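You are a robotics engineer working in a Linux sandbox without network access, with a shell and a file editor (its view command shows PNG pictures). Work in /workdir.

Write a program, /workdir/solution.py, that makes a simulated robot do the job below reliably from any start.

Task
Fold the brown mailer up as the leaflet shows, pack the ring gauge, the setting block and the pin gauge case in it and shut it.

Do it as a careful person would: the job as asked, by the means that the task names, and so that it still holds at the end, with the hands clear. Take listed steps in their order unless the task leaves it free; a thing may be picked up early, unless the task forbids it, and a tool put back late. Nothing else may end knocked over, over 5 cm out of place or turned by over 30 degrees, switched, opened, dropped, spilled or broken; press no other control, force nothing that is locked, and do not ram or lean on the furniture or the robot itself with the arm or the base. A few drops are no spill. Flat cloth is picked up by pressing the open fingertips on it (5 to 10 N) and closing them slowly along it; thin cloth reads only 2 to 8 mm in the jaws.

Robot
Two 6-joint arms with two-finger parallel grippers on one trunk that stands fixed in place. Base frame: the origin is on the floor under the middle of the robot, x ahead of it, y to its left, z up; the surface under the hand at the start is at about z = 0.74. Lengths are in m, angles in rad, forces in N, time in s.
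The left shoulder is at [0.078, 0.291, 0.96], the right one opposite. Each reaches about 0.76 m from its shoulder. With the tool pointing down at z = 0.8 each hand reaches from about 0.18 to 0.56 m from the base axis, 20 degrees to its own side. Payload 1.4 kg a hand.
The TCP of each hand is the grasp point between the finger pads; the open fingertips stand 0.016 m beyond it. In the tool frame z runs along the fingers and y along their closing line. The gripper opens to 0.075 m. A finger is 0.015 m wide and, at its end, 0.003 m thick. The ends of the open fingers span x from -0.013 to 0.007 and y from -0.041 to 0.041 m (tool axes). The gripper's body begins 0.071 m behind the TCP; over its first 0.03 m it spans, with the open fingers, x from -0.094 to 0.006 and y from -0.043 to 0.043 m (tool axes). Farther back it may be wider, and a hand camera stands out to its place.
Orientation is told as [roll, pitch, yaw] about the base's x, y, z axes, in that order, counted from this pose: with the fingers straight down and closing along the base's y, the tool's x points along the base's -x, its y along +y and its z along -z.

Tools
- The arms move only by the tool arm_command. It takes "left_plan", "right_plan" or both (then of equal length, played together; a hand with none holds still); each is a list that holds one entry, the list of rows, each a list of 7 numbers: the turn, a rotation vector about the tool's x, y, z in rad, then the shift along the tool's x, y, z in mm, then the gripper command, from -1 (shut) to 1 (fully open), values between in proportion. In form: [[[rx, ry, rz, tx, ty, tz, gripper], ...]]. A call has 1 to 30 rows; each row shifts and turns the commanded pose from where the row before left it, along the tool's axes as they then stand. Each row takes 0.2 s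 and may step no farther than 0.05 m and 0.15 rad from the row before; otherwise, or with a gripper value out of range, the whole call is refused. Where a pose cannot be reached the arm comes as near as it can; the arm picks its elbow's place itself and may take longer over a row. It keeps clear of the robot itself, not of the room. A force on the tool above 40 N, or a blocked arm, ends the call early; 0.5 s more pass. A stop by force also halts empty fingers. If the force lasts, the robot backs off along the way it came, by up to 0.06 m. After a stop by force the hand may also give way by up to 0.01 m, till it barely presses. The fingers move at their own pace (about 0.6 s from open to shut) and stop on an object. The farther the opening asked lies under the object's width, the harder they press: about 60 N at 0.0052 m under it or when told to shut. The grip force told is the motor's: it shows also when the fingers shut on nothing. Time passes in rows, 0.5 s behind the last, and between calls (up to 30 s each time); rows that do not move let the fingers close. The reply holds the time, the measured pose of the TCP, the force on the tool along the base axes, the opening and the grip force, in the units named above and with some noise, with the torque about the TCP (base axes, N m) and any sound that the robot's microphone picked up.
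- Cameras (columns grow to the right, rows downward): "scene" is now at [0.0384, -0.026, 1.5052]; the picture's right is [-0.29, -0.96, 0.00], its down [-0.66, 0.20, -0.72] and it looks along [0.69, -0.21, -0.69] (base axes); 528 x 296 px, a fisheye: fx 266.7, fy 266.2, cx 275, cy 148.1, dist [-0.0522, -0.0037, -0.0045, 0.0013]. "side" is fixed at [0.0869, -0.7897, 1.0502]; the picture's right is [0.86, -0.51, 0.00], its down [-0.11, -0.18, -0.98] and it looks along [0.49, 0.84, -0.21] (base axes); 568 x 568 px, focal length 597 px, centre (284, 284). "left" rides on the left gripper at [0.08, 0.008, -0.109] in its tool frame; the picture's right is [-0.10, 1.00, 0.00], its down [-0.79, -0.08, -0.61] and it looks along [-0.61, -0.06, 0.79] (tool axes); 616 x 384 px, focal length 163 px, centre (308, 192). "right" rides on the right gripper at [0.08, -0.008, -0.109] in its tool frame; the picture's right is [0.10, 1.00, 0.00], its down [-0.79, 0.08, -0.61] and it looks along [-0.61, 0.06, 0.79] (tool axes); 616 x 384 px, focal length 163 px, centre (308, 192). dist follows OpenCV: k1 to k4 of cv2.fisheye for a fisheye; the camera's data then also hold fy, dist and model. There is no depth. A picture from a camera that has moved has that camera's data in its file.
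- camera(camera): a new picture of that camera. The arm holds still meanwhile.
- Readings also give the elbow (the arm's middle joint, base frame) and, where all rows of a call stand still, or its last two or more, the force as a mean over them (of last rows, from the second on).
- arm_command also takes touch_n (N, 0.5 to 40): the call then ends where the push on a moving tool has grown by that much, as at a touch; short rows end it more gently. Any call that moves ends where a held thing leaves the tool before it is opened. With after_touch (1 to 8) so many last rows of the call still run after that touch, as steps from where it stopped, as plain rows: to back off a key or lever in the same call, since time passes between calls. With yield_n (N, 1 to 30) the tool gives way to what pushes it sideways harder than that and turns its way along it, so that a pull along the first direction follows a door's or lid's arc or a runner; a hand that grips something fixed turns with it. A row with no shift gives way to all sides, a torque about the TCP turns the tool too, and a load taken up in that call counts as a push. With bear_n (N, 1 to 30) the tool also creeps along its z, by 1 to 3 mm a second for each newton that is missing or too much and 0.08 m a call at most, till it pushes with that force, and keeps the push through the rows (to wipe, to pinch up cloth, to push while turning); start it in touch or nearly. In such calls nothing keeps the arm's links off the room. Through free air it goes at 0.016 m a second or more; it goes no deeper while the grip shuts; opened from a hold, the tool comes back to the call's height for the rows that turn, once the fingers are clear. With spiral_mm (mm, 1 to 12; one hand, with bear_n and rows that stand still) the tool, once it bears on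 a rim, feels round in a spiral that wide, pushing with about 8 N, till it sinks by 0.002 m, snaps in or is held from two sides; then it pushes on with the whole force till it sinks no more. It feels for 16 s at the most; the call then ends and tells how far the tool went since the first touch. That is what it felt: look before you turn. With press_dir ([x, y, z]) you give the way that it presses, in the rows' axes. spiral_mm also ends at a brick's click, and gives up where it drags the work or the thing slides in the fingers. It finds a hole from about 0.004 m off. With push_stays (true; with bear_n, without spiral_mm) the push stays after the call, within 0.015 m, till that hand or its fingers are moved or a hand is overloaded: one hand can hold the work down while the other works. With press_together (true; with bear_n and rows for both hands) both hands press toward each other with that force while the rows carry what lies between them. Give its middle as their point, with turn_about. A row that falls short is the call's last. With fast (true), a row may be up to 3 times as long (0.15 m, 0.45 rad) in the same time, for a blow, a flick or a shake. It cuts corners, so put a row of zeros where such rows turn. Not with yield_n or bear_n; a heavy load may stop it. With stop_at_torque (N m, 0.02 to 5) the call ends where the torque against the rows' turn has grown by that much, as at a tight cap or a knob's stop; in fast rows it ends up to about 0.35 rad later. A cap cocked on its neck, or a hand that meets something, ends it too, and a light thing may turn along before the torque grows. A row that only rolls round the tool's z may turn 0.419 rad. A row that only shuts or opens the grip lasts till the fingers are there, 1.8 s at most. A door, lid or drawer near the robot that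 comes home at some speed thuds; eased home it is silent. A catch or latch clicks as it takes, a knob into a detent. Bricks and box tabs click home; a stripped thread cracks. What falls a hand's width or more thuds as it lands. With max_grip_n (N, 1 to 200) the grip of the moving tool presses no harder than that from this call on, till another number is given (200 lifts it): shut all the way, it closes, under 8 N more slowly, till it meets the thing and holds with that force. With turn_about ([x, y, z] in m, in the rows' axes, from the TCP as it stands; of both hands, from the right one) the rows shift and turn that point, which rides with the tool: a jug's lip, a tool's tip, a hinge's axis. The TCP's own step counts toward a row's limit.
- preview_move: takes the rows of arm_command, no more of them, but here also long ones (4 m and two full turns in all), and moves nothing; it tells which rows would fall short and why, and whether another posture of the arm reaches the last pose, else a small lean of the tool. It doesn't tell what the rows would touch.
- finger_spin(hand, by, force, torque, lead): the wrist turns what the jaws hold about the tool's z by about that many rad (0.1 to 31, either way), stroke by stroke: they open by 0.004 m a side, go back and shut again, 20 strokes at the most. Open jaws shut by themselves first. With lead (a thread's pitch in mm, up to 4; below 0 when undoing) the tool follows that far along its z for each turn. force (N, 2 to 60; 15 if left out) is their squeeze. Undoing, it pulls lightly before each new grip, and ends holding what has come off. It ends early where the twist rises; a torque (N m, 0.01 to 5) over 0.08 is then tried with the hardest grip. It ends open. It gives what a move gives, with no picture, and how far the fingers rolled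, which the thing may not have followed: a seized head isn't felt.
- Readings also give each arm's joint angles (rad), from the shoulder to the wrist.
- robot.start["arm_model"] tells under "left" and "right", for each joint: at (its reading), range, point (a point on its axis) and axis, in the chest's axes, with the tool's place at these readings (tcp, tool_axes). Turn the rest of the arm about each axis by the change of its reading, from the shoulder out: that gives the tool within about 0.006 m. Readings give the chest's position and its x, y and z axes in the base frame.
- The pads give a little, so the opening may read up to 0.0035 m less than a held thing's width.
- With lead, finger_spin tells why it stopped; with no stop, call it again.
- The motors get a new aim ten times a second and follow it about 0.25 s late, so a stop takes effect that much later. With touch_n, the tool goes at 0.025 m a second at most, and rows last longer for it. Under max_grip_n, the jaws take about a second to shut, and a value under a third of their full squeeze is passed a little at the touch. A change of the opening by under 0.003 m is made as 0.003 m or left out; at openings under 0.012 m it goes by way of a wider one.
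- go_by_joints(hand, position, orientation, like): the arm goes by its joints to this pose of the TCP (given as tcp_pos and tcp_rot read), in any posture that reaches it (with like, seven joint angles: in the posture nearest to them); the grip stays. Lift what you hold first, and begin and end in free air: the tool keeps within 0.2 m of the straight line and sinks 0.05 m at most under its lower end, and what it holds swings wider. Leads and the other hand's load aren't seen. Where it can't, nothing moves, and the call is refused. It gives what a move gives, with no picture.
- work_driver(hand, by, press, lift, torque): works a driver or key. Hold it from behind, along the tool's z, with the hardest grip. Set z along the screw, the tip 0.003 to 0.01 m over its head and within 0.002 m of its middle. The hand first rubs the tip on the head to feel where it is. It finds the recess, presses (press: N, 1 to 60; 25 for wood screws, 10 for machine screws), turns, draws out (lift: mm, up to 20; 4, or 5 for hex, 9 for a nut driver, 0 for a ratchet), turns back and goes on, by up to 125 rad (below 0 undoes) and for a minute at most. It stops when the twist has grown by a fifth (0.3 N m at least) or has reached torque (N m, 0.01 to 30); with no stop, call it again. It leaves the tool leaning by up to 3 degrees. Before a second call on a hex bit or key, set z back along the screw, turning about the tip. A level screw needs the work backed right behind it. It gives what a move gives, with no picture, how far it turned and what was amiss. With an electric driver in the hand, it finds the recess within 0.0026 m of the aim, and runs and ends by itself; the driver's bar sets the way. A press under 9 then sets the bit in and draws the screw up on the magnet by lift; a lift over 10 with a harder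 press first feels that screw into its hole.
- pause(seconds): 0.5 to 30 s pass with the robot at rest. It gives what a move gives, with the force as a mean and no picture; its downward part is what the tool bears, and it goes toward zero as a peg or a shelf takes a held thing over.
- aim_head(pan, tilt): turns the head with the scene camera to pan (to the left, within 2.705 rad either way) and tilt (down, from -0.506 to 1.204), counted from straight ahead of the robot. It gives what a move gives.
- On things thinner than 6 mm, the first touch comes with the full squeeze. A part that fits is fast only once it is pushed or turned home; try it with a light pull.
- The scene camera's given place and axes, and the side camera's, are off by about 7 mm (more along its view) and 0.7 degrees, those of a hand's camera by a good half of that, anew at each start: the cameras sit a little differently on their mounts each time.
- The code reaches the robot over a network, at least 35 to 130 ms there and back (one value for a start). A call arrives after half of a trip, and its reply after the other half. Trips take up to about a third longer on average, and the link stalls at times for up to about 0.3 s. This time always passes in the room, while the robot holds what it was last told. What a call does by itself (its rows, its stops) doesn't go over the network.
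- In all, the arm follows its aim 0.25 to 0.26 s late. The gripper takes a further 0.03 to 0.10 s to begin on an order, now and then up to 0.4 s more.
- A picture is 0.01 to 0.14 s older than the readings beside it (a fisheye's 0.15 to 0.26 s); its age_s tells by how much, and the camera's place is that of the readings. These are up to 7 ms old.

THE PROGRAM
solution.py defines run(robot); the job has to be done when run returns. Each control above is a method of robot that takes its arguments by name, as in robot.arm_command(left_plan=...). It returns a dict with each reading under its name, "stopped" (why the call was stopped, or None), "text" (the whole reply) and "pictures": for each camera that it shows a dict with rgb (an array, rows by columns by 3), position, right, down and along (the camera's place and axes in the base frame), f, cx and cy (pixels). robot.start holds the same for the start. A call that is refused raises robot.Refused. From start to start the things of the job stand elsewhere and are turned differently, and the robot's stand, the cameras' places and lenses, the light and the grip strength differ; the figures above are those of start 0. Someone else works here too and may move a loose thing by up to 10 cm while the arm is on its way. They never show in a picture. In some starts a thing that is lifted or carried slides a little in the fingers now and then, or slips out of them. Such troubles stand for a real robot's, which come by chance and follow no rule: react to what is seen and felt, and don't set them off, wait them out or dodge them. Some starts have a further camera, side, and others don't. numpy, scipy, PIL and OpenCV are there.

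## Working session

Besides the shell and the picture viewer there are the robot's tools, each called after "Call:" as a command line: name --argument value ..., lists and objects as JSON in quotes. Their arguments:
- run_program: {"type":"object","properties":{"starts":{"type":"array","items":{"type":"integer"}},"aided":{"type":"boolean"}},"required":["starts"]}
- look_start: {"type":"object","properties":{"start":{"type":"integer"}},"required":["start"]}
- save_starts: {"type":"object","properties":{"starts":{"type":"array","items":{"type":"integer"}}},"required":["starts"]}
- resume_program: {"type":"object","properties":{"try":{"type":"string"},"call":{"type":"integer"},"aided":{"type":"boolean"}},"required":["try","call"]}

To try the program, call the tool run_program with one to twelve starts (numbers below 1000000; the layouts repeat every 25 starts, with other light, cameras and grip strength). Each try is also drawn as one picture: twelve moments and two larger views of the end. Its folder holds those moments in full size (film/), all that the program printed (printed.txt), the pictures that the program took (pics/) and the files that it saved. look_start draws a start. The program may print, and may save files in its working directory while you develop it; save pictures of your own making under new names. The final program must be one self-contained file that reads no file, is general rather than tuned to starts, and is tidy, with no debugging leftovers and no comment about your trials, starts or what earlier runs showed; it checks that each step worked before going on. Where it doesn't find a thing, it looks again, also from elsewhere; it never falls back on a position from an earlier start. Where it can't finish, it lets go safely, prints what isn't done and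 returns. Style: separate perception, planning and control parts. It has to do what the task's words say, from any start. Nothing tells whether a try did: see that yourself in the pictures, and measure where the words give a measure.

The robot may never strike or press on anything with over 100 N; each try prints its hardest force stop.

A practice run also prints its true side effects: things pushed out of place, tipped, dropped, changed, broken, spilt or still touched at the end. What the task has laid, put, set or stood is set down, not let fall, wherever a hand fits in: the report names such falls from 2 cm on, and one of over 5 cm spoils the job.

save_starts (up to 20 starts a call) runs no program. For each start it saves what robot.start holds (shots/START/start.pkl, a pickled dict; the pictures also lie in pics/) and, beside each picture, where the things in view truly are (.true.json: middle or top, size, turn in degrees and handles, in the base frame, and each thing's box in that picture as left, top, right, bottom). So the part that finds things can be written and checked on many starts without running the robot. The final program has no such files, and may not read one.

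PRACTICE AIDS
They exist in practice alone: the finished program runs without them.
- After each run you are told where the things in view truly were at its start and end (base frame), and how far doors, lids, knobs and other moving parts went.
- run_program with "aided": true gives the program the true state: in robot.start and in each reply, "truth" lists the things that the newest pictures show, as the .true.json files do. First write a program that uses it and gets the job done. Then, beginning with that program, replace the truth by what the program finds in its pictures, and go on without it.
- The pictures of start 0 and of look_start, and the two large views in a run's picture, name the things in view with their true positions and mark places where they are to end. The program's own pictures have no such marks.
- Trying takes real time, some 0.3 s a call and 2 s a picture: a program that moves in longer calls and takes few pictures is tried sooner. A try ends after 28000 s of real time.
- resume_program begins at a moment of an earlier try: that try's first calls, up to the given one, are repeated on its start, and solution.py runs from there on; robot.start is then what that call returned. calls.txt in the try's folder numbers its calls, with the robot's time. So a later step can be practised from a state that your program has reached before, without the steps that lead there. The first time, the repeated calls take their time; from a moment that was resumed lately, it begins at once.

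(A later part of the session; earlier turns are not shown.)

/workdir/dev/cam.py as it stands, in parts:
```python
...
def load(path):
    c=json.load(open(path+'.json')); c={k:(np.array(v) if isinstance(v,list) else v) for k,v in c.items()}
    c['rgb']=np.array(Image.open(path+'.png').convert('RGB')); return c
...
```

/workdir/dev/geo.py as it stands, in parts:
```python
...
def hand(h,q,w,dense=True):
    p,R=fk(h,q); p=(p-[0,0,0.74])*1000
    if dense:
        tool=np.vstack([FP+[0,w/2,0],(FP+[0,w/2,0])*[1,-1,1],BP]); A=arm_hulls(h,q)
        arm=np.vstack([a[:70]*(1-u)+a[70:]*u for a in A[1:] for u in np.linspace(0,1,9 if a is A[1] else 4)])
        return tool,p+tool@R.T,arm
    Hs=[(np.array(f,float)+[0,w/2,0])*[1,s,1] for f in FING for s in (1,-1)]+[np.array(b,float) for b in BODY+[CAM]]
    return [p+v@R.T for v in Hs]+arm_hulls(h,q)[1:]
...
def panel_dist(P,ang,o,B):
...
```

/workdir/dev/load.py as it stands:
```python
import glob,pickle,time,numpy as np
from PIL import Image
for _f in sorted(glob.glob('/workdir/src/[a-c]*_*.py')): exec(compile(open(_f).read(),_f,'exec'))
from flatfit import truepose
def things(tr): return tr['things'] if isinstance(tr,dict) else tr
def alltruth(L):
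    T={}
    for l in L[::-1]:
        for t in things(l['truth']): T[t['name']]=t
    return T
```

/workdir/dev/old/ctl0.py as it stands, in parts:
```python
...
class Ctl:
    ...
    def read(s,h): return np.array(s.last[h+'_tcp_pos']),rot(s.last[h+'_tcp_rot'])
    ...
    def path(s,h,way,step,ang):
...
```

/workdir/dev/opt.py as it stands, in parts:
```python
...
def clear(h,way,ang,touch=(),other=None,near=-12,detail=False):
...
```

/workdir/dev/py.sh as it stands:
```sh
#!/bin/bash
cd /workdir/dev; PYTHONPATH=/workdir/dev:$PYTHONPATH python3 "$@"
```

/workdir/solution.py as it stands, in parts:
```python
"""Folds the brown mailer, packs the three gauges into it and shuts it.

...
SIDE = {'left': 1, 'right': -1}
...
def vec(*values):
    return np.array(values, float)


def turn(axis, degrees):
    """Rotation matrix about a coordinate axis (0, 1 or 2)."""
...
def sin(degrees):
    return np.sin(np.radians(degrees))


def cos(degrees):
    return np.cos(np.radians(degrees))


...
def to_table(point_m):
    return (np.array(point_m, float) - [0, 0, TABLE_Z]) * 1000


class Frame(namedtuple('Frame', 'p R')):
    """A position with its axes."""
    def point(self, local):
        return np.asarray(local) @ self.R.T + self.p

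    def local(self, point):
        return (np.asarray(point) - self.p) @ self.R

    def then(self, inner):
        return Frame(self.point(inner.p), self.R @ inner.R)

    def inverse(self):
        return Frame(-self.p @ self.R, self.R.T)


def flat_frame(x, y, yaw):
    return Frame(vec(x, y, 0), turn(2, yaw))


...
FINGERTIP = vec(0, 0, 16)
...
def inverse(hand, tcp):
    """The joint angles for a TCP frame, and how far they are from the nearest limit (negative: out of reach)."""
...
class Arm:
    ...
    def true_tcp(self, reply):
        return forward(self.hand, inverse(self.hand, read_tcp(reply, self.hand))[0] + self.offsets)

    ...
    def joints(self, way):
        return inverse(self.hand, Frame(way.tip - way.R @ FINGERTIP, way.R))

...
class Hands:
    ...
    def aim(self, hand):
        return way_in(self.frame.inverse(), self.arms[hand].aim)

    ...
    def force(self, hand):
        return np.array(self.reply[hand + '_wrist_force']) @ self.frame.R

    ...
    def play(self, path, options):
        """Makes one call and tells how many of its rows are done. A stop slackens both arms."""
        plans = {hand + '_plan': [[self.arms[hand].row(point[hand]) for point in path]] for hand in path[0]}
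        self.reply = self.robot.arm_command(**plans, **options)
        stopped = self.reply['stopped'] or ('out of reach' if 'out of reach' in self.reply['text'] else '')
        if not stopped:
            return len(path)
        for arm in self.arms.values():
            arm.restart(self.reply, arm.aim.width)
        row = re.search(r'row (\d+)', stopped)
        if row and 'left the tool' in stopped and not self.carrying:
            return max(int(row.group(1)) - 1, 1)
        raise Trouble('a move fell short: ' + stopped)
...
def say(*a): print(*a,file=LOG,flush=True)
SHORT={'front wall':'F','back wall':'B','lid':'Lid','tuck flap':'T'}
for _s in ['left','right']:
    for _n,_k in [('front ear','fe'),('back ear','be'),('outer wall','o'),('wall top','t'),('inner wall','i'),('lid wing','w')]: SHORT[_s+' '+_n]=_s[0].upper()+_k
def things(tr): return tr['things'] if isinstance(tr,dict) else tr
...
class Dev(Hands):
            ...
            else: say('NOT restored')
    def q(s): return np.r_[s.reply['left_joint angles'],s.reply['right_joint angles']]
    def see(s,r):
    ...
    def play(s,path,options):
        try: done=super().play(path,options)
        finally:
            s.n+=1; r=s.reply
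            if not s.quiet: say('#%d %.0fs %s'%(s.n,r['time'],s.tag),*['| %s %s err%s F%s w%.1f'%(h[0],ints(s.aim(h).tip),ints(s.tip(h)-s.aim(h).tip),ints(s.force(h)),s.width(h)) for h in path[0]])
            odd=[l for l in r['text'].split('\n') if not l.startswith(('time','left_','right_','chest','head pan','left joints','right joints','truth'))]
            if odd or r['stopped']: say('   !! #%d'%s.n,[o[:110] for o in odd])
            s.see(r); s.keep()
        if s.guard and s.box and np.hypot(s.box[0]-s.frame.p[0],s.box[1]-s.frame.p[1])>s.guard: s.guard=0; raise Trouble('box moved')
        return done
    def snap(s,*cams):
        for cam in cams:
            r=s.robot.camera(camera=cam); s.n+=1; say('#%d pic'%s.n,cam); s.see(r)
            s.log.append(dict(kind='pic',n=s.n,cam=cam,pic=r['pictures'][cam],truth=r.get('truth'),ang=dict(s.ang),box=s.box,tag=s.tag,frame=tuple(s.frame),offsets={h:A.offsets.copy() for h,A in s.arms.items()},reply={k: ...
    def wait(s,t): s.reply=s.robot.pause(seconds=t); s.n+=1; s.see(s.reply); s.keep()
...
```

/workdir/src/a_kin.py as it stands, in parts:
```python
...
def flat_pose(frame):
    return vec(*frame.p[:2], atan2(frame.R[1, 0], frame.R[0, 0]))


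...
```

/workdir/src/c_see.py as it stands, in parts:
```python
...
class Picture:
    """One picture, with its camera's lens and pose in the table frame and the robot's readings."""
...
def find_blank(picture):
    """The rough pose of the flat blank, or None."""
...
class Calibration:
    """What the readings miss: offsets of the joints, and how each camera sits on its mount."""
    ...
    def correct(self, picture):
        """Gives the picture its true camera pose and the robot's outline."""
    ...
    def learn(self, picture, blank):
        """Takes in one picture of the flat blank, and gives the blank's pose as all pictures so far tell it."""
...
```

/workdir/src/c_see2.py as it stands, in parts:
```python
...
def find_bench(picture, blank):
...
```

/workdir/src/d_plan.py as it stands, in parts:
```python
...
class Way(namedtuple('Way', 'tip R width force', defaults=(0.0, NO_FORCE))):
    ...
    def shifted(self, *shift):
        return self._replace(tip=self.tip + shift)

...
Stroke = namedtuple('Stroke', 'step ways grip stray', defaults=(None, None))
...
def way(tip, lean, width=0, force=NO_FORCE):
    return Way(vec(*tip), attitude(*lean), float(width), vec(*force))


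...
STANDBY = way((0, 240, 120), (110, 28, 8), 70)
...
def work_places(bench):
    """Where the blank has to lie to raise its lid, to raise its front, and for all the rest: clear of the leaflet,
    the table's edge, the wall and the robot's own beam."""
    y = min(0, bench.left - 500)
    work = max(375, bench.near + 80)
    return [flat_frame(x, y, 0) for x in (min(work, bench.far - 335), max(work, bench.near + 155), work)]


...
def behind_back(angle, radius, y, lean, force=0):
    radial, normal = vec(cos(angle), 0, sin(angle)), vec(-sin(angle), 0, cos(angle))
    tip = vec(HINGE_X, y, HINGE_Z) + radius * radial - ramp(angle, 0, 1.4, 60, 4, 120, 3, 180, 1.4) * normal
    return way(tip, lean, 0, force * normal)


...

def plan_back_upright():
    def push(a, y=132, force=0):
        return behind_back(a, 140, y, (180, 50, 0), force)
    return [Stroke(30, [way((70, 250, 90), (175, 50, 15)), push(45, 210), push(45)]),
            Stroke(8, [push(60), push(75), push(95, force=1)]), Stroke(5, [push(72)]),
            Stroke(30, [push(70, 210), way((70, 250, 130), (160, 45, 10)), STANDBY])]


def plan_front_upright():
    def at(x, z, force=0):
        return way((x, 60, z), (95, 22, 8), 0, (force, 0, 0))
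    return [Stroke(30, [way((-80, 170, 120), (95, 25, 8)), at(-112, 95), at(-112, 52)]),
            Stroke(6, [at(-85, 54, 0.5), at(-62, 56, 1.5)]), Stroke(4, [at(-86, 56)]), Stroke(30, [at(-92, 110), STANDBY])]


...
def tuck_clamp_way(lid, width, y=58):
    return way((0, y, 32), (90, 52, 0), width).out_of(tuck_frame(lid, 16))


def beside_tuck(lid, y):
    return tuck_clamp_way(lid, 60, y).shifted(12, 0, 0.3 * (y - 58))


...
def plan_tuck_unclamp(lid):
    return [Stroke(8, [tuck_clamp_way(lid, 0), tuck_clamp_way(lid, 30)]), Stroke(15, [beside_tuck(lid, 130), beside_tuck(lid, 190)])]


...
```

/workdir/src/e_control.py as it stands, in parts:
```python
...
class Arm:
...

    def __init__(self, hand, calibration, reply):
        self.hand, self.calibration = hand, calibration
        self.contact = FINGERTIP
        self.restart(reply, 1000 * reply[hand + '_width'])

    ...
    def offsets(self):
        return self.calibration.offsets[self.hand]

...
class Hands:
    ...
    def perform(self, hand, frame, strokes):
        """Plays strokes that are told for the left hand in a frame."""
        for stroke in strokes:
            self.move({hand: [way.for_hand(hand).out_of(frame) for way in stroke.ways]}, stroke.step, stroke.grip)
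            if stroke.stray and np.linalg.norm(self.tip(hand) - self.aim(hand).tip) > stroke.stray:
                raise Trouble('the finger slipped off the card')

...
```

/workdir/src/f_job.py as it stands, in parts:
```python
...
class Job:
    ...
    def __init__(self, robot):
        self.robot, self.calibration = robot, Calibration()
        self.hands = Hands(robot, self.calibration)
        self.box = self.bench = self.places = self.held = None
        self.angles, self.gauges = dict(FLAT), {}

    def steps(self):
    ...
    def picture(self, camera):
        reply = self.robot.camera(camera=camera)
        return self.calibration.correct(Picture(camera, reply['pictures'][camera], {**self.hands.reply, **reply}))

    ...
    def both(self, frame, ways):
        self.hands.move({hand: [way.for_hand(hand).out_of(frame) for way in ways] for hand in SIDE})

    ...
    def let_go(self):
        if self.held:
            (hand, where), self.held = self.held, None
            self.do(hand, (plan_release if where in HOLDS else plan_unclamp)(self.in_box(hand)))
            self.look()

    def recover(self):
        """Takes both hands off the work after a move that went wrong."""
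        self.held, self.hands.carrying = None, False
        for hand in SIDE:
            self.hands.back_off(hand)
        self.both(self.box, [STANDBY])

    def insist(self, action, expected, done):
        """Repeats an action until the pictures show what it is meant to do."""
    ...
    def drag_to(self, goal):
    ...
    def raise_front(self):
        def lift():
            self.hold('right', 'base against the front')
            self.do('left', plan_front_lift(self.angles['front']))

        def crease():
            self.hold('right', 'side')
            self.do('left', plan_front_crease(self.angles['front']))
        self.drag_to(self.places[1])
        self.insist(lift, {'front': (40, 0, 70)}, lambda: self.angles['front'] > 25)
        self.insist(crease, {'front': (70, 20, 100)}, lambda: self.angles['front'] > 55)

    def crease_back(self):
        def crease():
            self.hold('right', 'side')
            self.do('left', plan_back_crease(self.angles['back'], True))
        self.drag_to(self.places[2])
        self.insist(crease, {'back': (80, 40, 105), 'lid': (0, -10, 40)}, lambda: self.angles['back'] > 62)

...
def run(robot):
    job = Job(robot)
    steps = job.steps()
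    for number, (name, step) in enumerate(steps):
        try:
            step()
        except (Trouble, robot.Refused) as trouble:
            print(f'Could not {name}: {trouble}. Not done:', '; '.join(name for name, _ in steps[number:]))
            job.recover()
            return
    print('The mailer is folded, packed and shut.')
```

```bash
cd /workdir; cat > dev/hooks.py <<'E'


# ---- development hooks (never part of the final program) ----
import pickle, glob, os, sys, time, traceback
LOG = open('log.txt', 'w')
def say(*a): print(*a, file=LOG, flush=True)
TRUE = {'front wall': 'front', 'back wall': 'back', 'lid': 'lid', 'tuck flap': 'tuck'}
SHORT = {'front': 'F', 'back': 'B', 'lid': 'Lid', 'tuck': 'T'}
for _s in SIDE:
    for _t, _n, _k in [('front ear', 'front ear', 'fe'), ('back ear', 'back ear', 'be'), ('outer wall', 'outer', 'o'), ('wall top', 'ridge', 't'), ('inner wall', 'inner', 'i'), ('lid wing', 'wing', 'w')]:
        TRUE[f'{_s} {_t}'] = f'{_s} {_n}'; SHORT[f'{_s} {_n}'] = _s[0].upper() + _k
def things(tr): return tr['things'] if isinstance(tr, dict) else tr
def ints(v): return '(' + ' '.join('%.0f' % (x + 0.0) for x in np.round(v) + 0.0) + ')'
def enc(v):
    if isinstance(v, tuple) and hasattr(v, '_fields'): return ('@', type(v).__name__, [enc(x) for x in v])
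    if isinstance(v, dict): return {k: enc(x) for k, x in v.items()}
    if isinstance(v, (list, tuple)): return type(v)(enc(x) for x in v)
    return v
def dec(v):
    if isinstance(v, tuple) and len(v) == 3 and isinstance(v[0], str) and v[0] == '@': return globals()[v[1]](*[dec(x) for x in v[2]])
    if isinstance(v, dict): return {k: dec(x) for k, x in v.items()}
    if isinstance(v, (list, tuple)): return type(v)(dec(x) for x in v)
    return v
def fields(o, skip): return {k: enc(v) for k, v in o.__dict__.items() if k not in skip and not callable(v)}

class Spy:
    def __init__(s, robot):
        s.robot, s.start, s.Refused = robot, robot.start, robot.Refused
        s.n = 0; s.ang = {}; s.when = {}; s.true = None; s.items = {}; s.G = None; s.shown = {}; s.pics = []; s.job = None; s.z = (0, 0)
        s.see(robot.start)
    def pose(s): return flat_pose((s.G or TABLE).then(flat_frame(*s.true)))
    def item(s, name):
        t = s.items[name]; return (s.G or TABLE).then(Frame(to_table(t['centre']) - [0, 0, 8], turn(2, t['yaw'])))
    def see(s, r):
        if not r.get('truth'): return ''
        T = {t['name']: t for t in things(r['truth'])}; out = []
        for n, k in TRUE.items():
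            if 'brown mailer ' + n in T: s.ang[k] = T['brown mailer ' + n]['now']; s.when[k] = s.n
        s.items.update({n: T[n] for n in GAUGES if n in T})
        m = T.get('brown mailer'); now = {SHORT[k]: '%.0f' % (round(v) + 0.0) for k, v in s.ang.items()}
        if m:
            s.true = vec(m['centre'][0] * 1000, m['centre'][1] * 1000, (m['yaw'] + 180) % 180 - 90)
            now['box'] = ints(s.pose()) + ('' if m['tilt'] < 1 else 't%.0f' % m['tilt'])
        now.update({n.split()[0]: ints([*s.item(n).p, t['yaw'], t['tilt']]) for n, t in s.items.items()})
        out = ['%s=%s' % (k, v) for k, v in now.items() if s.shown.get(k, '0') != v]; s.shown = now
        return '   >> ' + ' '.join(out) if out else ''
    def __getattr__(s, name):
        def call(**k):
            try: r = getattr(s.robot, name)(**k)
            except s.Refused as e: say('!! refused', name, e); raise
            finally: s.n += 1
            news = s.see(r); s.last = r
            if name == 'arm_command':
                line = ''
                for h in SIDE:
                    if h + '_plan' in k:
                        A = s.job.hands.arms[h]; box = s.job.box or TABLE; tip = A.true_tcp(r).point(FINGERTIP)
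                        line += ' | %s%d %s e%s F%s w%.0f' % (h[0], len(k[h + '_plan'][0]), ints(box.local(A.aim.tip)), ints((tip - A.aim.tip) @ box.R), ints(r[h + '_wrist_force']), 1000 * r[h + '_width'])
                say('#%d' % s.n + line + news)
                odd = [l for l in r['text'].split('\n') if l and not l.startswith(('time', 'left_', 'right_', 'chest', 'head pan', 'left joints', 'right joints', 'truth'))]
                if odd or r['stopped']: say('!! #%d' % s.n, [o[:140] for o in odd])
            elif name == 'camera':
                if news: say('#%d pic %s' % (s.n, k['camera']) + news)
                s.pics.append(dict(n=s.n, cam=k['camera'], pic=r['pictures'][k['camera']], reply={a: b for a, b in {**s.job.hands.reply, **r}.items() if a != 'pictures'}))
            return r
        return call

class DevJob(Job):
    def __init__(s, robot):
        super().__init__(robot); robot.job = s; s.looks = []
    def survey(s):
        super().survey(); spy = s.robot
        if spy.true is not None: spy.G = s.box.then(flat_frame(*spy.true).inverse())
        say('* blank', ints(flat_pose(s.box)), 'bench', ints(s.bench), 'places', *[ints(flat_pose(p)) for p in s.places], 'offsets', *[ints(o) for o in s.calibration.offsets.values()])
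    def look(s, expected=None, **k):
        spy = s.robot; before = dict(box=enc(s.box), angles=dict(s.angles), expected=expected, first=len(spy.pics), kw=k); t = time.time()
        result = super().look(expected, **k); line = '* look #%d %.0fs' % (spy.n, time.time() - t)
        if spy.true is not None:
            line += ' box %s err%s' % (ints(spy.pose()), ints(flat_pose(s.box) - spy.pose()))
            line += ''.join(' %s=%.0f/%s' % (SHORT[n], s.angles[n], '%.0f' % spy.ang.get(n, 0) + '?' * (spy.when.get(n, 0) < spy.n - 2)) for n in FLAT if n in (expected or {}) or abs(s.angles[n] - spy.ang.get(n, 0)) > 8)
            s.looks.append(dict(before, last=len(spy.pics), pose=spy.pose(), true=dict(spy.ang), fresh=[n for n in FLAT if spy.when.get(n, 0) >= spy.n - 2], n=spy.n, step=s.step_name, items={n: enc(spy.item(n)) for n in spy.items}))
            if USE_TRUTH: s.box = flat_frame(*spy.pose()); s.angles.update({n: a for n, a in spy.ang.items() if spy.when[n] >= spy.n - 2})
        else: line += ' box %s' % ints(flat_pose(s.box)) + ''.join(' %s=%.0f' % (SHORT[n], s.angles[n]) for n in expected or {})
        say(line); return result
    def locate(s, name, *a, **k):
        result = super().locate(name, *a, **k); spy = s.robot
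        if name in spy.items and name in s.gauges: say('* locate', name, ints(flat_pose(s.gauges[name])), 'err', ints((flat_pose(s.gauges[name]) - flat_pose(spy.item(name)) + [0, 0, 90]) % [1e9, 1e9, 180] * [0, 0, 1] - [0, 0, 90] + (s.gauges[name].p - spy.item(name).p) * [1, 1, 0]))
        return result
    def state(s):
        spy = s.robot
        return dict(job=fields(s, ('robot', 'calibration', 'hands', 'looks')), cal=fields(s.calibration, ('sights',)), hands=fields(s.hands, ('robot', 'reply', 'arms')),
                    arms={h: fields(A, ('calibration',)) for h, A in s.hands.arms.items()}, spy=fields(spy, ('robot', 'start', 'Refused', 'pics', 'job', 'last')),
                    time=spy.last.get('time'), q=np.r_[s.hands.reply['left_joint angles'], s.hands.reply['right_joint angles']])
    def restore(s, st):
        s.__dict__.update(dec(st['job'])); s.calibration.__dict__.update(dec(st['cal'])); s.hands.__dict__.update(dec(st['hands'])); s.robot.__dict__.update(dec(st['spy']))
        for h, A in s.hands.arms.items(): A.__dict__.update(dec(st['arms'][h]))

_print = print
def print(*a, **k):
    _print(*a, **k)
    if 'file' not in k: say('* PRINT', *a)

def run(robot):
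    spy = Spy(robot); job = DevJob(spy); states = []; first = 0; t0 = time.time()
    if robot.start['time'] > 0:
        q = np.r_[robot.start['left_joint angles'], robot.start['right_joint angles']]
        for f in sorted(glob.glob('/workdir/runs/*/marks.pkl'))[::-1]:
            found = [st for st in pickle.load(open(f, 'rb')) if abs(st['time'] - robot.start['time']) < 0.3 and np.abs(st['q'] - q).max() < 0.01]
            if found: job.restore(found[-1]); first = [n for n, _ in job.steps()].index(found[-1]['done']) + 1; say('* restored', f, first); break
        else: raise RuntimeError('no state')
    try:
        for name, step in job.steps()[first:]:
            job.step_name = name; say('* == %s (resume at %d; %.0f s real)' % (name, spy.n, time.time() - t0))
            try: step()
            except (Trouble, robot.Refused) as trouble:
                print(f'Could not {name}: {trouble}'); job.picture('scene'); job.give_up() if hasattr(job, 'give_up') else job.recover(); return
            states.append(dict(job.state(), done=name))
            if name == STOP_AFTER: break
        print('DONE')
    except Exception: say('* CRASH', traceback.format_exc()); raise
    finally:
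        say('* end', spy.n, ' '.join('%s=%.0f' % (SHORT[k], v) for k, v in spy.ang.items()))
        pickle.dump(states, open('marks.pkl', 'wb'))
        pickle.dump(dict(pics=spy.pics, looks=job.looks, cal=fields(job.calibration, ('sights',))), open('looks.pkl', 'wb'))
E
cat > dev/b.sh <<'E'
#!/bin/bash
# b.sh final | b.sh TRUTH(0/1) ["stop after step"]
cd /workdir; export LC_ALL=C
if [ "$1" = final ]; then cat src/*.py > solution.py; else (cat src/*.py; echo "USE_TRUTH, STOP_AFTER = $1, '$2'"; cat dev/hooks.py) > solution.py; fi
python3 -c "import ast;ast.parse(open('/workdir/solution.py').read())"; wc -l solution.py
E
cat > dev/dry.py <<'E'
"""Dry check of reach and clearances of all strokes. usage: dry.py far near left [steps...]"""
import sys,glob,pickle,geo
from scipy.spatial import cKDTree
for _f in sorted(glob.glob('/workdir/src/*.py')): exec(compile(open(_f).read(),_f,'exec'))
def ints(v): return '('+' '.join('%.0f'%(x+0.0) for x in np.round(v)+0.0)+')'
SHORT={'front':'F','back':'B','lid':'Lid','tuck':'T'}
for s in SIDE:
    for n,k in [('front ear','fe'),('back ear','be'),('outer','o'),('ridge','t'),('inner','i'),('wing','w')]: SHORT[f'{s} {n}']=s[0].upper()+k
class DryHands(Hands):
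    def tip(s,h): return s.aim(h).tip
    def width(s,h): return s.aim(h).width
    def play(s,path,options):
        worst={}; job=s.job; s.clicks+=1
        def note(k,v,i,info=''):
            if k not in worst or v<worst[k][0]: worst[k]=(v,i,info)
        for i,pt in enumerate(path):
            for h,w in pt.items():
                row=s.arms[h].row(w); q,m=w.joints(h); note('ik '+h[0],m-5,i,ints(q)); note('ik-cmd '+h[0],inverse(h,s.arms[h].command)[1]-1,i)
                if np.linalg.norm(row[:3])>0.1465 or np.linalg.norm(row[3:6])>48.9: note('ROW',-1,i)
            if i%2 and i<len(path)-1: continue
            for h,A in s.arms.items():
                if h in pt or h not in s.pts: s.pts[h]=geo.hand(h,np.radians(A.aim.joints(h)[0]),A.aim.width)
            P={h:np.vstack(v[1:]) for h,v in s.pts.items()}; name=lambda h,j:ints(s.pts[h][0][j]) if j<len(s.pts[h][0]) else 'arm'
            d,k=cKDTree(P['left']).query(P['right'],distance_upper_bound=40); j=d.argmin()
            if np.isfinite(d[j]): note('hands',d[j]-13,i,name('left',k[j])+name('right',j))
            for h in pt:
                t=s.pts[h][0]; far=np.r_[t[:,2]<-12,np.ones(len(s.pts[h][2]),bool)]; idx=np.where(far)[0]; Q=P[h][far]; b=job.bench
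                note('table '+h[0],Q[:,2].min()-5,i,name(h,idx[Q[:,2].argmin()]))
                d=np.hypot(np.maximum(Q[:,0]-160,0),np.maximum(np.abs(Q[:,2]-130)-25,0))+1e3*(Q[:,2]>200); note('beam '+h[0],d.min()-15,i,name(h,idx[d.argmin()]))
                Q2=P[h]; note('wall '+h[0],b.left-Q2[:,1].max()-10,i,name(h,Q2[:,1].argmax()))
                d=np.maximum((b.far-Q2[:,0])*cos(30)+Q2[:,2]*sin(30),np.abs(Q2[:,1]-b.left+600)-215); note('leaflet '+h[0],d.min()-10,i,name(h,d.argmin()))
                if PANELS_TOO and (np.linalg.norm(pt[h].force)==0):
                    for n,(d,j) in geo.panel_dist(Q,{SHORT[k]:v for k,v in job.angles.items()},job.box.p,job.box.R).items(): note(n+' '+h[0],d-5,i,name(h,idx[j]))
        s.n+=1
        bad=['%s %.0f@%d%s'%(k,v,i,info) for k,(v,i,info) in worst.items() if v<0]
        if bad: print(' ',s.n,job.tag,'[%d]'%len(path),*[h[0]+ints(job.box.local(s.aim(h).tip)) for h in path[0]],':','; '.join(bad))
        return len(path)
class Dry(Job):
    def look(s,expected=None,**k): s.angles.update({n:e[0] for n,e in (expected or {}).items()})
    def survey(s):
        s.both(TABLE,[PARK]); s.both(TABLE,[LOOK_OUT]); s.both(TABLE,[PARK])
        above=flat_frame(np.clip(s.box.p[0],345,390),s.places[0].p[1],0)
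        for h in SIDE:
            for v in CALIBRATION_WAYS: s.hands.perform(h,above,[Stroke(30,[v])])
            s.hands.perform(h,TABLE,[Stroke(30,[PARK])])
    def clear_table(s): s.both(s.box,[STANDBY])
    def pack(s,name): s.let_go(); s.both(TABLE,[PARK])
class Fake: start=pickle.load(open('/workdir/shots/2/start.pkl','rb'))
PANELS_TOO='P' in sys.argv
far,near,left=map(float,sys.argv[1:4]); job=Dry(Fake); job.hands=DryHands(Fake,job.calibration); job.hands.job=job; job.hands.pts={}; job.hands.n=0
job.bench=Bench(near,far,left-1200,left); job.places=work_places(job.bench); job.box=flat_frame((near+far)/2-80,job.places[0].p[1]-20,12)
print('places',*[ints(flat_pose(p)) for p in job.places])
for name,step in job.steps():
    job.tag=name[:22]; step()
print('calls',job.hands.n)
E
cat > /tmp/b.py <<'E'
from load import *
for k in [0,1,2,5,7,11,13,14,18,19]:
    L=pickle.load(open(f'/workdir/runs/075_start{k}/log.pkl','rb')); cal=Calibration(); p=cal.correct(Picture(L[0]['cam'],L[0]['pic'],L[0]['reply'])); b=find_blank(p); b=cal.learn(p,b); print(k,flat_pose(b).round(),np.round(find_bench(p,b)))
E
sed -i "s#\[a-c\]\*_\*.py#[a-d]_*.py#" dev/load.py; dev/py.sh /tmp/b.py; time dev/py.sh dry.py 700 250 560
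```

```text
0 [396. -34.  22.] [ 248.  740. -682.  526.]
1 [312.  -2. -19.] [ 208.  648. -578.  626.]
2 [388.  34.   2.] [ 248.  736. -622.  594.]
5 [ 335. -160.   16.] [ 208.  656. -674.  442.]
7 [375. -12.  11.] [ 256.  748. -602.  610.]
11 [ 263. -119.    9.] [ 208.  636. -650.  482.]
13 [ 340. -106.   31.] [ 208.  680. -694.  506.]
14 [437.  24.  -6.] [ 312.  804. -574.  642.]
18 [244.  25.  -6.] [ 208.  584. -622.  586.]
19 [ 278. -127.   -4.] [ 208.  636. -631.  434.]
places (365 0 0) (405 0 0) (375 0 0)
  58 raise the back wall [15] l(178 205 74) : ROW -1@0
  151 stand the end walls up [20] r(163 -132 98) : ik r -7@16(-5 82 14 90 40 -8); ik-cmd r -3@16
calls 250
real	0m10.587s
user	0m10.537s
sys	0m0.190s
```

```bash
cd /workdir; python3 - <<'E'
import re
p='src/d_plan.py'; s=open(p).read()
old=s[s.index("def plan_back_upright"):s.index("def plan_front_upright")]
new='''def plan_back_upright():
    def push(a, y=132, force=0):
        return behind_back(a, 140, y, (180, 52, 10), force)
    return [Stroke(30, [way((70, 250, 90), (175, 50, 15)), push(52, 210), push(52)]),
            Stroke(8, [push(75), push(95, force=1)]), Stroke(5, [push(72)]),
            Stroke(30, [push(70, 210), way((70, 250, 130), (160, 45, 10)), STANDBY])]


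'''
open(p,'w').write(s.replace(old,new))
E
for a in "584 208 586" "636 208 434" "804 312 642" "804 312 440"; do echo "== $a"; dev/py.sh dry.py $a; done; grep -n "upright" -A8 dev/old/exp12.py | head -60
```

```text
== 584 208 586
places (249 0 0) (375 0 0) (375 0 0)
  82 raise the front wall [11] l(-120 45 79) : beam l -1@10(6 -43 -88)
calls 237
== 636 208 434
places (301 -66 0) (375 -66 0) (375 -66 0)
  1 find the mailer [10] l(117 416 265) r(-26 -259 265) : wall l -103@0(-92 57 -55)
  58 raise the back wall [15] l(178 205 74) : ROW -1@0
  82 raise the front wall [11] l(-120 45 79) : beam l -1@10(6 -43 -88)
  123 fold the right ears in [19] r(97 -195 18) : ROW -1@0
  219 fold the wings in [11] r(96 -190 262) : ik r -13@10(-10 35 59 96 38 -107); ik-cmd r -10@10
  220 fold the wings in [13] r(106 -136 104) : ik r -5@0(-12 31 68 88 40 -101); ik-cmd r -1@0
calls 237
== 804 312 642
places (392 0 0) (467 0 0) (392 0 0)
  47 raise the back wall [16] l(200 185 30) : ik l -2@15(-4 82 32 55 36 7)
  48 raise the back wall [9] l(200 122 7) : ik l -2@0(-3 83 33 53 36 8)
  53 raise the back wall [20] l(0 240 120) : ik l -6@4(-9 89 14 79 25 -5); ik-cmd l -1@4
  58 raise the back wall [15] l(178 205 74) : ik l -4@14(-8 84 24 71 27 -3); ik-cmd l -0@14; ROW -1@0
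  59 raise the back wall [9] l(178 70 74) : ik l -1@0(-6 79 34 63 27 1)
  232 fold the wings in [11] r(96 -190 262) : ik r -0@10(-1 33 61 83 38 -91)
calls 250
== 804 312 440
places (392 -60 0) (467 -60 0) (392 -60 0)
  1 find the mailer [10] l(-17 438 265) r(-161 -237 265) : wall l -97@0(-92 57 -55)
  37 raise the back wall [5] l(203 131 15) : ik l -5@2(22 79 14 66 91 23); ik-cmd l -1@2
  38 raise the back wall [15] l(203 123 7) : ik l -3@11(23 78 29 52 91 24)
  39 raise the back wall [7] l(203 115 45) : ik l -3@0(23 78 29 52 91 24)
  41 raise the back wall [15] l(203 127 93) : ik l -3@14(20 69 29 58 84 24)
  58 raise the back wall [15] l(178 205 74) : ROW -1@0
  91 raise the front wall [9] l(14 20 31) : ik l -10@5(42 82 14 77 89 -48); ik-cmd l -1@4
  92 raise the front wall [19] l(-80 34 56) : ik l -7@0(42 82 14 77 90 -47); ik-cmd l -1@0
  136 fold the right ears in [19] r(97 -195 18) : ROW -1@0
  232 fold the wings in [11] r(96 -190 262) : ik r -14@10(-9 39 51 97 38 -105); ik-cmd r -11@10
  233 fold the wings in [13] r(106 -136 104) : ik r -5@0(-11 35 62 88 39 -99); ik-cmd r -1@0
calls 250
```

```bash
cd /workdir; python3 - <<'E'
p='src/d_plan.py'; s=open(p).read()
s=s.replace("work = max(375, bench.near + 80)","work = max(375, bench.near + 70)")
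s=s.replace("""    return [Stroke(8, [tuck_clamp_way(lid, 0), tuck_clamp_way(lid, 30)]), Stroke(15, [beside_tuck(lid, 130), beside_tuck(lid, 190)])]""",
"""    clear = beside_tuck(lid, 130)
    return [Stroke(8, [tuck_clamp_way(lid, 0), tuck_clamp_way(lid, 30)]), Stroke(15, [clear, clear.shifted(-15, 60, -20)])]""")
open(p,'w').write(s)
p='src/f_job.py'; s=open(p).read()
s=s.replace("""        self.insist(lift, {'front': (40, 0, 70)}, lambda: self.angles['front'] > 25)
""","""        self.insist(lift, {'front': (40, 0, 70)}, lambda: self.angles['front'] > 25)
        self.drag_to(self.places[2])
""")
s=s.replace("""        self.drag_to(self.places[2])
        self.insist(crease, {'back'""","""        self.insist(crease, {'back'""")
s=s.replace("self.box = self.bench = self.places = self.held = None","self.box = self.bench = self.places = self.held = self.lid = None")
open(p,'w').write(s)
E
for a in "636 208 434" "804 312 440"; do echo "== $a"; dev/py.sh dry.py $a; done; dev/b.sh 1
cat > dev/l.sh <<'E'
#!/bin/bash
# l.sh RUN START [from to]: brief log, or all lines of calls from..to
d=$(ls -d /workdir/runs/$1_start$2)
if [ -z "$3" ]; then grep -E '^(\*|!!)' $d/log.txt | cut -c1-220; else awk -v a=$3 -v b=$4 '{ if (match($0,/^#[0-9]+/)) n=substr($0,2,RLENGTH-1)+0; if (n>=a && n<=b) print }' $d/log.txt | cut -c1-260; fi
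E
```

```text
== 636 208 434
places (301 -66 0) (375 -66 0) (375 -66 0)
  1 find the mailer [10] l(117 416 265) r(-26 -259 265) : wall l -103@0(-92 57 -55)
  58 raise the back wall [15] l(178 205 74) : ROW -1@0
  82 raise the front wall [11] l(-120 45 79) : beam l -1@10(6 -43 -88)
  123 fold the right ears in [19] r(97 -195 18) : ROW -1@0
  219 fold the wings in [11] r(81 -190 224) : ik r -2@10(-11 30 75 85 39 -107)
calls 237
== 804 312 440
places (382 -60 0) (467 -60 0) (382 -60 0)
  1 find the mailer [10] l(-17 438 265) r(-161 -237 265) : wall l -97@0(-92 57 -55)
  37 raise the back wall [5] l(203 131 15) : ik l -1@2(22 69 34 56 91 23)
  58 raise the back wall [15] l(178 205 74) : ROW -1@0
  132 fold the right ears in [19] r(97 -195 18) : ROW -1@0
  228 fold the wings in [11] r(81 -190 224) : ik r -1@10(-10 31 73 84 38 -106)
calls 246
1813 solution.py
```

Call:
run_program --starts '[2,0,18]' --aided true

```text
start 2: the program ran to its end; ended at 433 s after 271 calls; force stops 0; side effects: none; picture: runs/076_start2/film.png
truly, at the start (base frame, m): brown mailer middle [0.389, 0.031, 0.741], turned -88.0 degrees; ring gauge middle [0.727, 0.368, 0.748], turned -105.0 degrees; brown mailer inside top [0.393, 0.031, 0.743], turned -88.0 degrees; setting block middle [0.535, 0.274, 0.748], turned 149.0 degrees; pin gauge case middle [0.511, -0.377, 0.748], turned -105.0 degrees; brown mailer right front ear middle [0.297, -0.1, 0.741], turned to -0.0 degrees (shut 90.0, open 0.0); brown mailer front wall middle [0.292, 0.027, 0.741], turned to 0.0 degrees (shut 90.0, open 0.0); brown mailer right outer wall middle [0.394, -0.109, 0.741], turned to -0.0 degrees (shut 90.0, open 0.0); brown mailer right wall top middle [0.396, -0.149,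 0.741], turned to 0.0 degrees (shut 90.0, open 0.0); brown mailer right inner wall middle [0.397, -0.188, 0.741], turned to 0.0 degrees (shut 90.0, open 0.0); brown mailer right back ear middle [0.491, -0.093, 0.741], turned to 0.0 degrees (shut 90.0, open 0.0); brown mailer left front ear middle [0.288, 0.155, 0.741], turned to -0.0 degrees (shut 90.0, open 0.0); brown mailer back wall middle [0.488, 0.034, 0.741], turned to -0.0 degrees (shut 90.0, open 0.0); brown mailer left inner wall middle [0.382, 0.25, 0.741], turned to 0.0 degrees (shut 90.0, open 0.0); brown mailer left outer wall middle [0.385, 0.171, 0.741], turned to 0.0 degrees (shut 90.0, open 0.0); brown mailer left wall top middle [0.383, 0.211, 0.741], turned to 0.0 degrees (shut 90.0, open 0.0)
truly, at the end (base frame, m): brown mailer middle [0.385, -0.004, 0.741], turned -91.0 degrees; ring gauge middle [0.727, 0.368, 0.748], turned -105.0 degrees; brown mailer inside top [0.389, -0.004, 0.743], turned -91.0 degrees; setting block middle [0.544, 0.362, 0.748], turned -171.0 degrees; pin gauge case middle [0.511, -0.377, 0.748], turned -105.0 degrees; brown mailer left inner wall middle [0.39, 0.215, 0.742], turned to 0.1 degrees (shut 90.0, open 0.0); brown mailer right inner wall middle [0.38, -0.223, 0.742], turned to 0.6 degrees (shut 90.0, open 0.0); brown mailer left wall top middle [0.389, 0.176, 0.742], turned to 0.3 degrees (shut 90.0, open 0.0); brown mailer right wall top middle [0.381, -0.184, 0.742], turned to 0.2 degrees (shut 90.0, open 0.0); brown mailer left outer wall middle [0.388, 0.136, 0.742], turned to 0.0 degrees (shut 90.0, open 0.0); brown mailer right outer wall middle [0.382, -0.144, 0.742], turned to 0.0 degrees (shut 90.0, open 0.0); brown mailer left front ear middle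 [0.301, 0.125, 0.766], turned to 0.0 degrees (shut 90.0, open 0.0); brown mailer left back ear middle [0.472, 0.122, 0.768], turned to 0.0 degrees (shut 90.0, open 0.0); brown mailer right back ear middle [0.467, -0.134, 0.768], turned to -1.2 degrees (shut 90.0, open 0.0); brown mailer right front ear middle [0.295, -0.13, 0.766], turned to 1.1 degrees (shut 90.0, open 0.0); brown mailer left lid wing middle [0.528, 0.111, 0.849], turned to 18.7 degrees (shut 90.0, open 0.0)
truly, parts that move: brown mailer right front ear turns from 90 (shut) to 0 (open) degrees: -0 at the start, -0 to 1.4 on the way, 1.1 at the end; brown mailer front wall turns from 90 (shut) to 0 (open) degrees: 0 at the start, 0 to 91.3 on the way, 43.8 at the end; brown mailer right outer wall turns from 90 (shut) to 0 (open) degrees: -0 at the start, -0 to 2.5 on the way, 0 at the end; brown mailer right wall top turns from 90 (shut) to 0 (open) degrees: 0 at the start, -1 to 5.3 on the way, 0.2 at the end; brown mailer right inner wall turns from 90 (shut) to 0 (open) degrees: 0 at the start, 0 to 4.8 on the way, 0.6 at the end; brown mailer right back ear turns from 90 (shut) to 0 (open) degrees: 0 at the start, -3.1 to 0 on the way, -1.2 at the end; brown mailer left front ear turns from 90 (shut) to 0 (open) degrees: -0 at the start, -0 to -0 on the way, 0 at the end; brown mailer back wall turns from 90 (shut) to 0 (open) degrees: -0 at the start, -0 to 121.4 on the way, 49.5 at the end
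Trying again: the finger slipped off the card
Could not raise the front wall: the folds stay at

start 0: the program ran to its end; ended at 181 s after 124 calls; force stops 0; side effects: none; picture: runs/076_start0/film.png
truly, at the start (base frame, m): brown mailer middle [0.406, -0.03, 0.741], turned -68.0 degrees; ring gauge middle [0.526, 0.323, 0.748], turned -11.0 degrees; brown mailer inside top [0.409, -0.029, 0.743], turned -68.0 degrees; setting block middle [0.338, 0.319, 0.748], turned -43.0 degrees; pin gauge case middle [0.623, -0.304, 0.748], turned 59.0 degrees; brown mailer front wall middle [0.315, -0.067, 0.741], turned to 0.0 degrees (shut 90.0, open 0.0); brown mailer right front ear middle [0.364, -0.185, 0.741], turned to -0.0 degrees (shut 90.0, open 0.0); brown mailer left inner wall middle [0.323, 0.172, 0.741], turned to 0.0 degrees (shut 90.0, open 0.0); brown mailer left wall top middle [0.338, 0.136, 0.741], turned to 0.0 degrees (shut 90.0, open 0.0); brown mailer right outer wall middle [0.459, -0.16, 0.741], turned to -0.0 degrees (shut 90.0, open 0.0); brown mailer left front ear middle [0.268, 0.051, 0.741], turned to -0.0 degrees (shut 90.0, open 0.0); brown mailer left outer wall middle [0.353, 0.099, 0.741], turned to 0.0 degrees (shut 90.0, open 0.0); brown mailer right wall top middle [0.474, -0.197, 0.741], turned to 0.0 degrees (shut 90.0, open 0.0); brown mailer back wall middle [0.496, 0.007, 0.741], turned to -0.0 degrees (shut 90.0, open 0.0); brown mailer left back ear middle [0.447, 0.124, 0.741], turned to 0.0 degrees (shut 90.0, open 0.0); brown mailer right inner wall middle [0.488, -0.233, 0.741], turned to 0.0 degrees (shut 90.0, open 0.0)
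truly, at the end (base frame, m): brown mailer middle [0.393, -0.001, 0.742], turned -86.0 degrees; ring gauge middle [0.567, 0.328, 0.748], turned -9.0 degrees; brown mailer inside top [0.397, -0.001, 0.743], turned -86.0 degrees; setting block middle [0.358, 0.389, 0.748], turned 18.0 degrees; pin gauge case middle [0.623, -0.304, 0.748], turned 59.0 degrees; brown mailer right inner wall middle [0.408, -0.22, 0.742], turned to -0.0 degrees (shut 90.0, open 0.0); brown mailer left inner wall middle [0.378, 0.217, 0.742], turned to -0.0 degrees (shut 90.0, open 0.0); brown mailer right wall top middle [0.406, -0.181, 0.742], turned to 0.2 degrees (shut 90.0, open 0.0); brown mailer left wall top middle [0.381, 0.178, 0.742], turned to 0.2 degrees (shut 90.0, open 0.0); brown mailer right outer wall middle [0.403, -0.141, 0.741], turned to -0.0 degrees (shut 90.0, open 0.0); brown mailer left outer wall middle [0.384, 0.138, 0.741], turned to -0.0 degrees (shut 90.0, open 0.0); brown mailer left front ear middle [0.288, 0.119, 0.742], turned to 0.0 degrees (shut 90.0, open 0.0); brown mailer right front ear middle [0.306, -0.135, 0.742], turned to 0.0 degrees (shut 90.0, open 0.0); brown mailer right back ear middle [0.498, -0.122, 0.742], turned to 0.0 degrees (shut 90.0, open 0.0); brown mailer left back ear middle [0.481, 0.133, 0.742], turned to 0.0 degrees (shut 90.0, open 0.0); brown mailer right lid wing middle [0.596, -0.107, 0.742], turned to 0.0 degrees (shut 90.0, open 0.0)
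truly, parts that move: brown mailer front wall turns from 90 (shut) to 0 (open) degrees: 0 at the start, 0 to 0 on the way, 0 at the end; brown mailer right front ear turns from 90 (shut) to 0 (open) degrees: -0 at the start, -0 to -0 on the way, 0 at the end; brown mailer left inner wall turns from 90 (shut) to 0 (open) degrees: 0 at the start, 0 to 0 on the way, -0 at the end; brown mailer left wall top turns from 90 (shut) to 0 (open) degrees: 0 at the start, 0 to 0.2 on the way, 0.2 at the end; brown mailer right outer wall turns from 90 (shut) to 0 (open) degrees: -0 at the start, -0 to -0 on the way, -0 at the end; brown mailer left front ear turns from 90 (shut) to 0 (open) degrees: -0 at the start, -0 to -0 on the way, 0 at the end; brown mailer left outer wall turns from 90 (shut) to 0 (open) degrees: 0 at the start, 0 to 0 on the way, -0 at the end; brown mailer right wall top turns from 90 (shut) to 0 (open) degrees: 0 at the start, 0 to 0.2 on the way, 0.2 at the end
Could not raise the back wall: the folds stay at

start 18: the program ran to its end; ended at 201 s after 131 calls; force stops 0; side effects: none; picture: runs/076_start18/film.png
truly, at the start (base frame, m): brown mailer middle [0.253, 0.026, 0.741], turned -96.0 degrees; ring gauge middle [0.449, 0.208, 0.748], turned -2.0 degrees; brown mailer inside top [0.257, 0.026, 0.743], turned -96.0 degrees; setting block middle [0.383, 0.268, 0.748], turned 110.0 degrees; pin gauge case middle [0.441, -0.376, 0.748], turned 38.0 degrees; brown mailer right back ear middle [0.336, -0.111, 0.741], turned to 0.0 degrees (shut 90.0, open 0.0); brown mailer left back ear middle [0.363, 0.143, 0.741], turned to 0.0 degrees (shut 90.0, open 0.0); brown mailer right outer wall middle [0.239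, -0.113, 0.741], turned to -0.0 degrees (shut 90.0, open 0.0); brown mailer right wall top middle [0.234, -0.153, 0.741], turned to 0.0 degrees (shut 90.0, open 0.0); brown mailer left wall top middle [0.272, 0.205, 0.741], turned to 0.0 degrees (shut 90.0, open 0.0); brown mailer left outer wall middle [0.268, 0.165, 0.741], turned to 0.0 degrees (shut 90.0, open 0.0); brown mailer right inner wall middle [0.23, -0.192, 0.741], turned to 0.0 degrees (shut 90.0, open 0.0); brown mailer left inner wall middle [0.276, 0.244, 0.741], turned to 0.0 degrees (shut 90.0, open 0.0); brown mailer left lid wing middle [0.459, 0.124, 0.741], turned to 0.0 degrees (shut 90.0, open 0.0); brown mailer right lid wing middle [0.434, -0.113, 0.741], turned to 0.0 degrees (shut 90.0, open 0.0); brown mailer back wall middle [0.351, 0.016, 0.741], turned to -0.0 degrees (shut 90.0, open 0.0)
truly, at the end (base frame, m): brown mailer middle [0.257, -0.001, 0.741], turned -93.0 degrees; ring gauge middle [0.534, 0.416, 0.748], turned 13.0 degrees; brown mailer inside top [0.261, -0.001, 0.743], turned -93.0 degrees; setting block middle [0.45, 0.358, 0.748], turned -179.0 degrees; pin gauge case middle [0.441, -0.376, 0.748], turned 38.0 degrees; brown mailer left inner wall middle [0.267, 0.218, 0.742], turned to -0.0 degrees (shut 90.0, open 0.0); brown mailer right inner wall middle [0.247, -0.22, 0.742], turned to -0.0 degrees (shut 90.0, open 0.0); brown mailer left wall top middle [0.265, 0.179, 0.742], turned to 0.3 degrees (shut 90.0, open 0.0); brown mailer right wall top middle [0.249, -0.181, 0.742], turned to 0.2 degrees (shut 90.0, open 0.0); brown mailer left outer wall middle [0.263, 0.139, 0.742], turned to 0.0 degrees (shut 90.0, open 0.0); brown mailer right outer wall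 middle [0.251, -0.141, 0.741], turned to -0.0 degrees (shut 90.0, open 0.0); brown mailer left front ear middle [0.166, 0.131, 0.742], turned to 0.0 degrees (shut 90.0, open 0.0); brown mailer left back ear middle [0.359, 0.122, 0.742], turned to 0.0 degrees (shut 90.0, open 0.0); brown mailer right front ear middle [0.155, -0.124, 0.742], turned to 0.0 degrees (shut 90.0, open 0.0); brown mailer right back ear middle [0.348, -0.133, 0.742], turned to 0.0 degrees (shut 90.0, open 0.0); brown mailer left lid wing middle [0.456, 0.11, 0.742], turned to 0.0 degrees (shut 90.0, open 0.0)
truly, parts that move: brown mailer right back ear turns from 90 (shut) to 0 (open) degrees: 0 at the start, 0 to 0 on the way, 0 at the end; brown mailer left back ear turns from 90 (shut) to 0 (open) degrees: 0 at the start, 0 to 0 on the way, 0 at the end; brown mailer right outer wall turns from 90 (shut) to 0 (open) degrees: -0 at the start, -0 to -0 on the way, -0 at the end; brown mailer right wall top turns from 90 (shut) to 0 (open) degrees: 0 at the start, 0 to 0.2 on the way, 0.2 at the end; brown mailer left wall top turns from 90 (shut) to 0 (open) degrees: 0 at the start, 0 to 0.3 on the way, 0.3 at the end; brown mailer left outer wall turns from 90 (shut) to 0 (open) degrees: 0 at the start, 0 to 0 on the way, 0 at the end; brown mailer right inner wall turns from 90 (shut) to 0 (open) degrees: 0 at the start, 0 to 0 on the way, -0 at the end; brown mailer left inner wall turns from 90 (shut) to 0 (open) degrees: 0 at the start, 0 to 0 on the way, -0 at the end
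Trying again: a gauge slipped out of the fingers
Could not raise the back wall: the folds stay at
```

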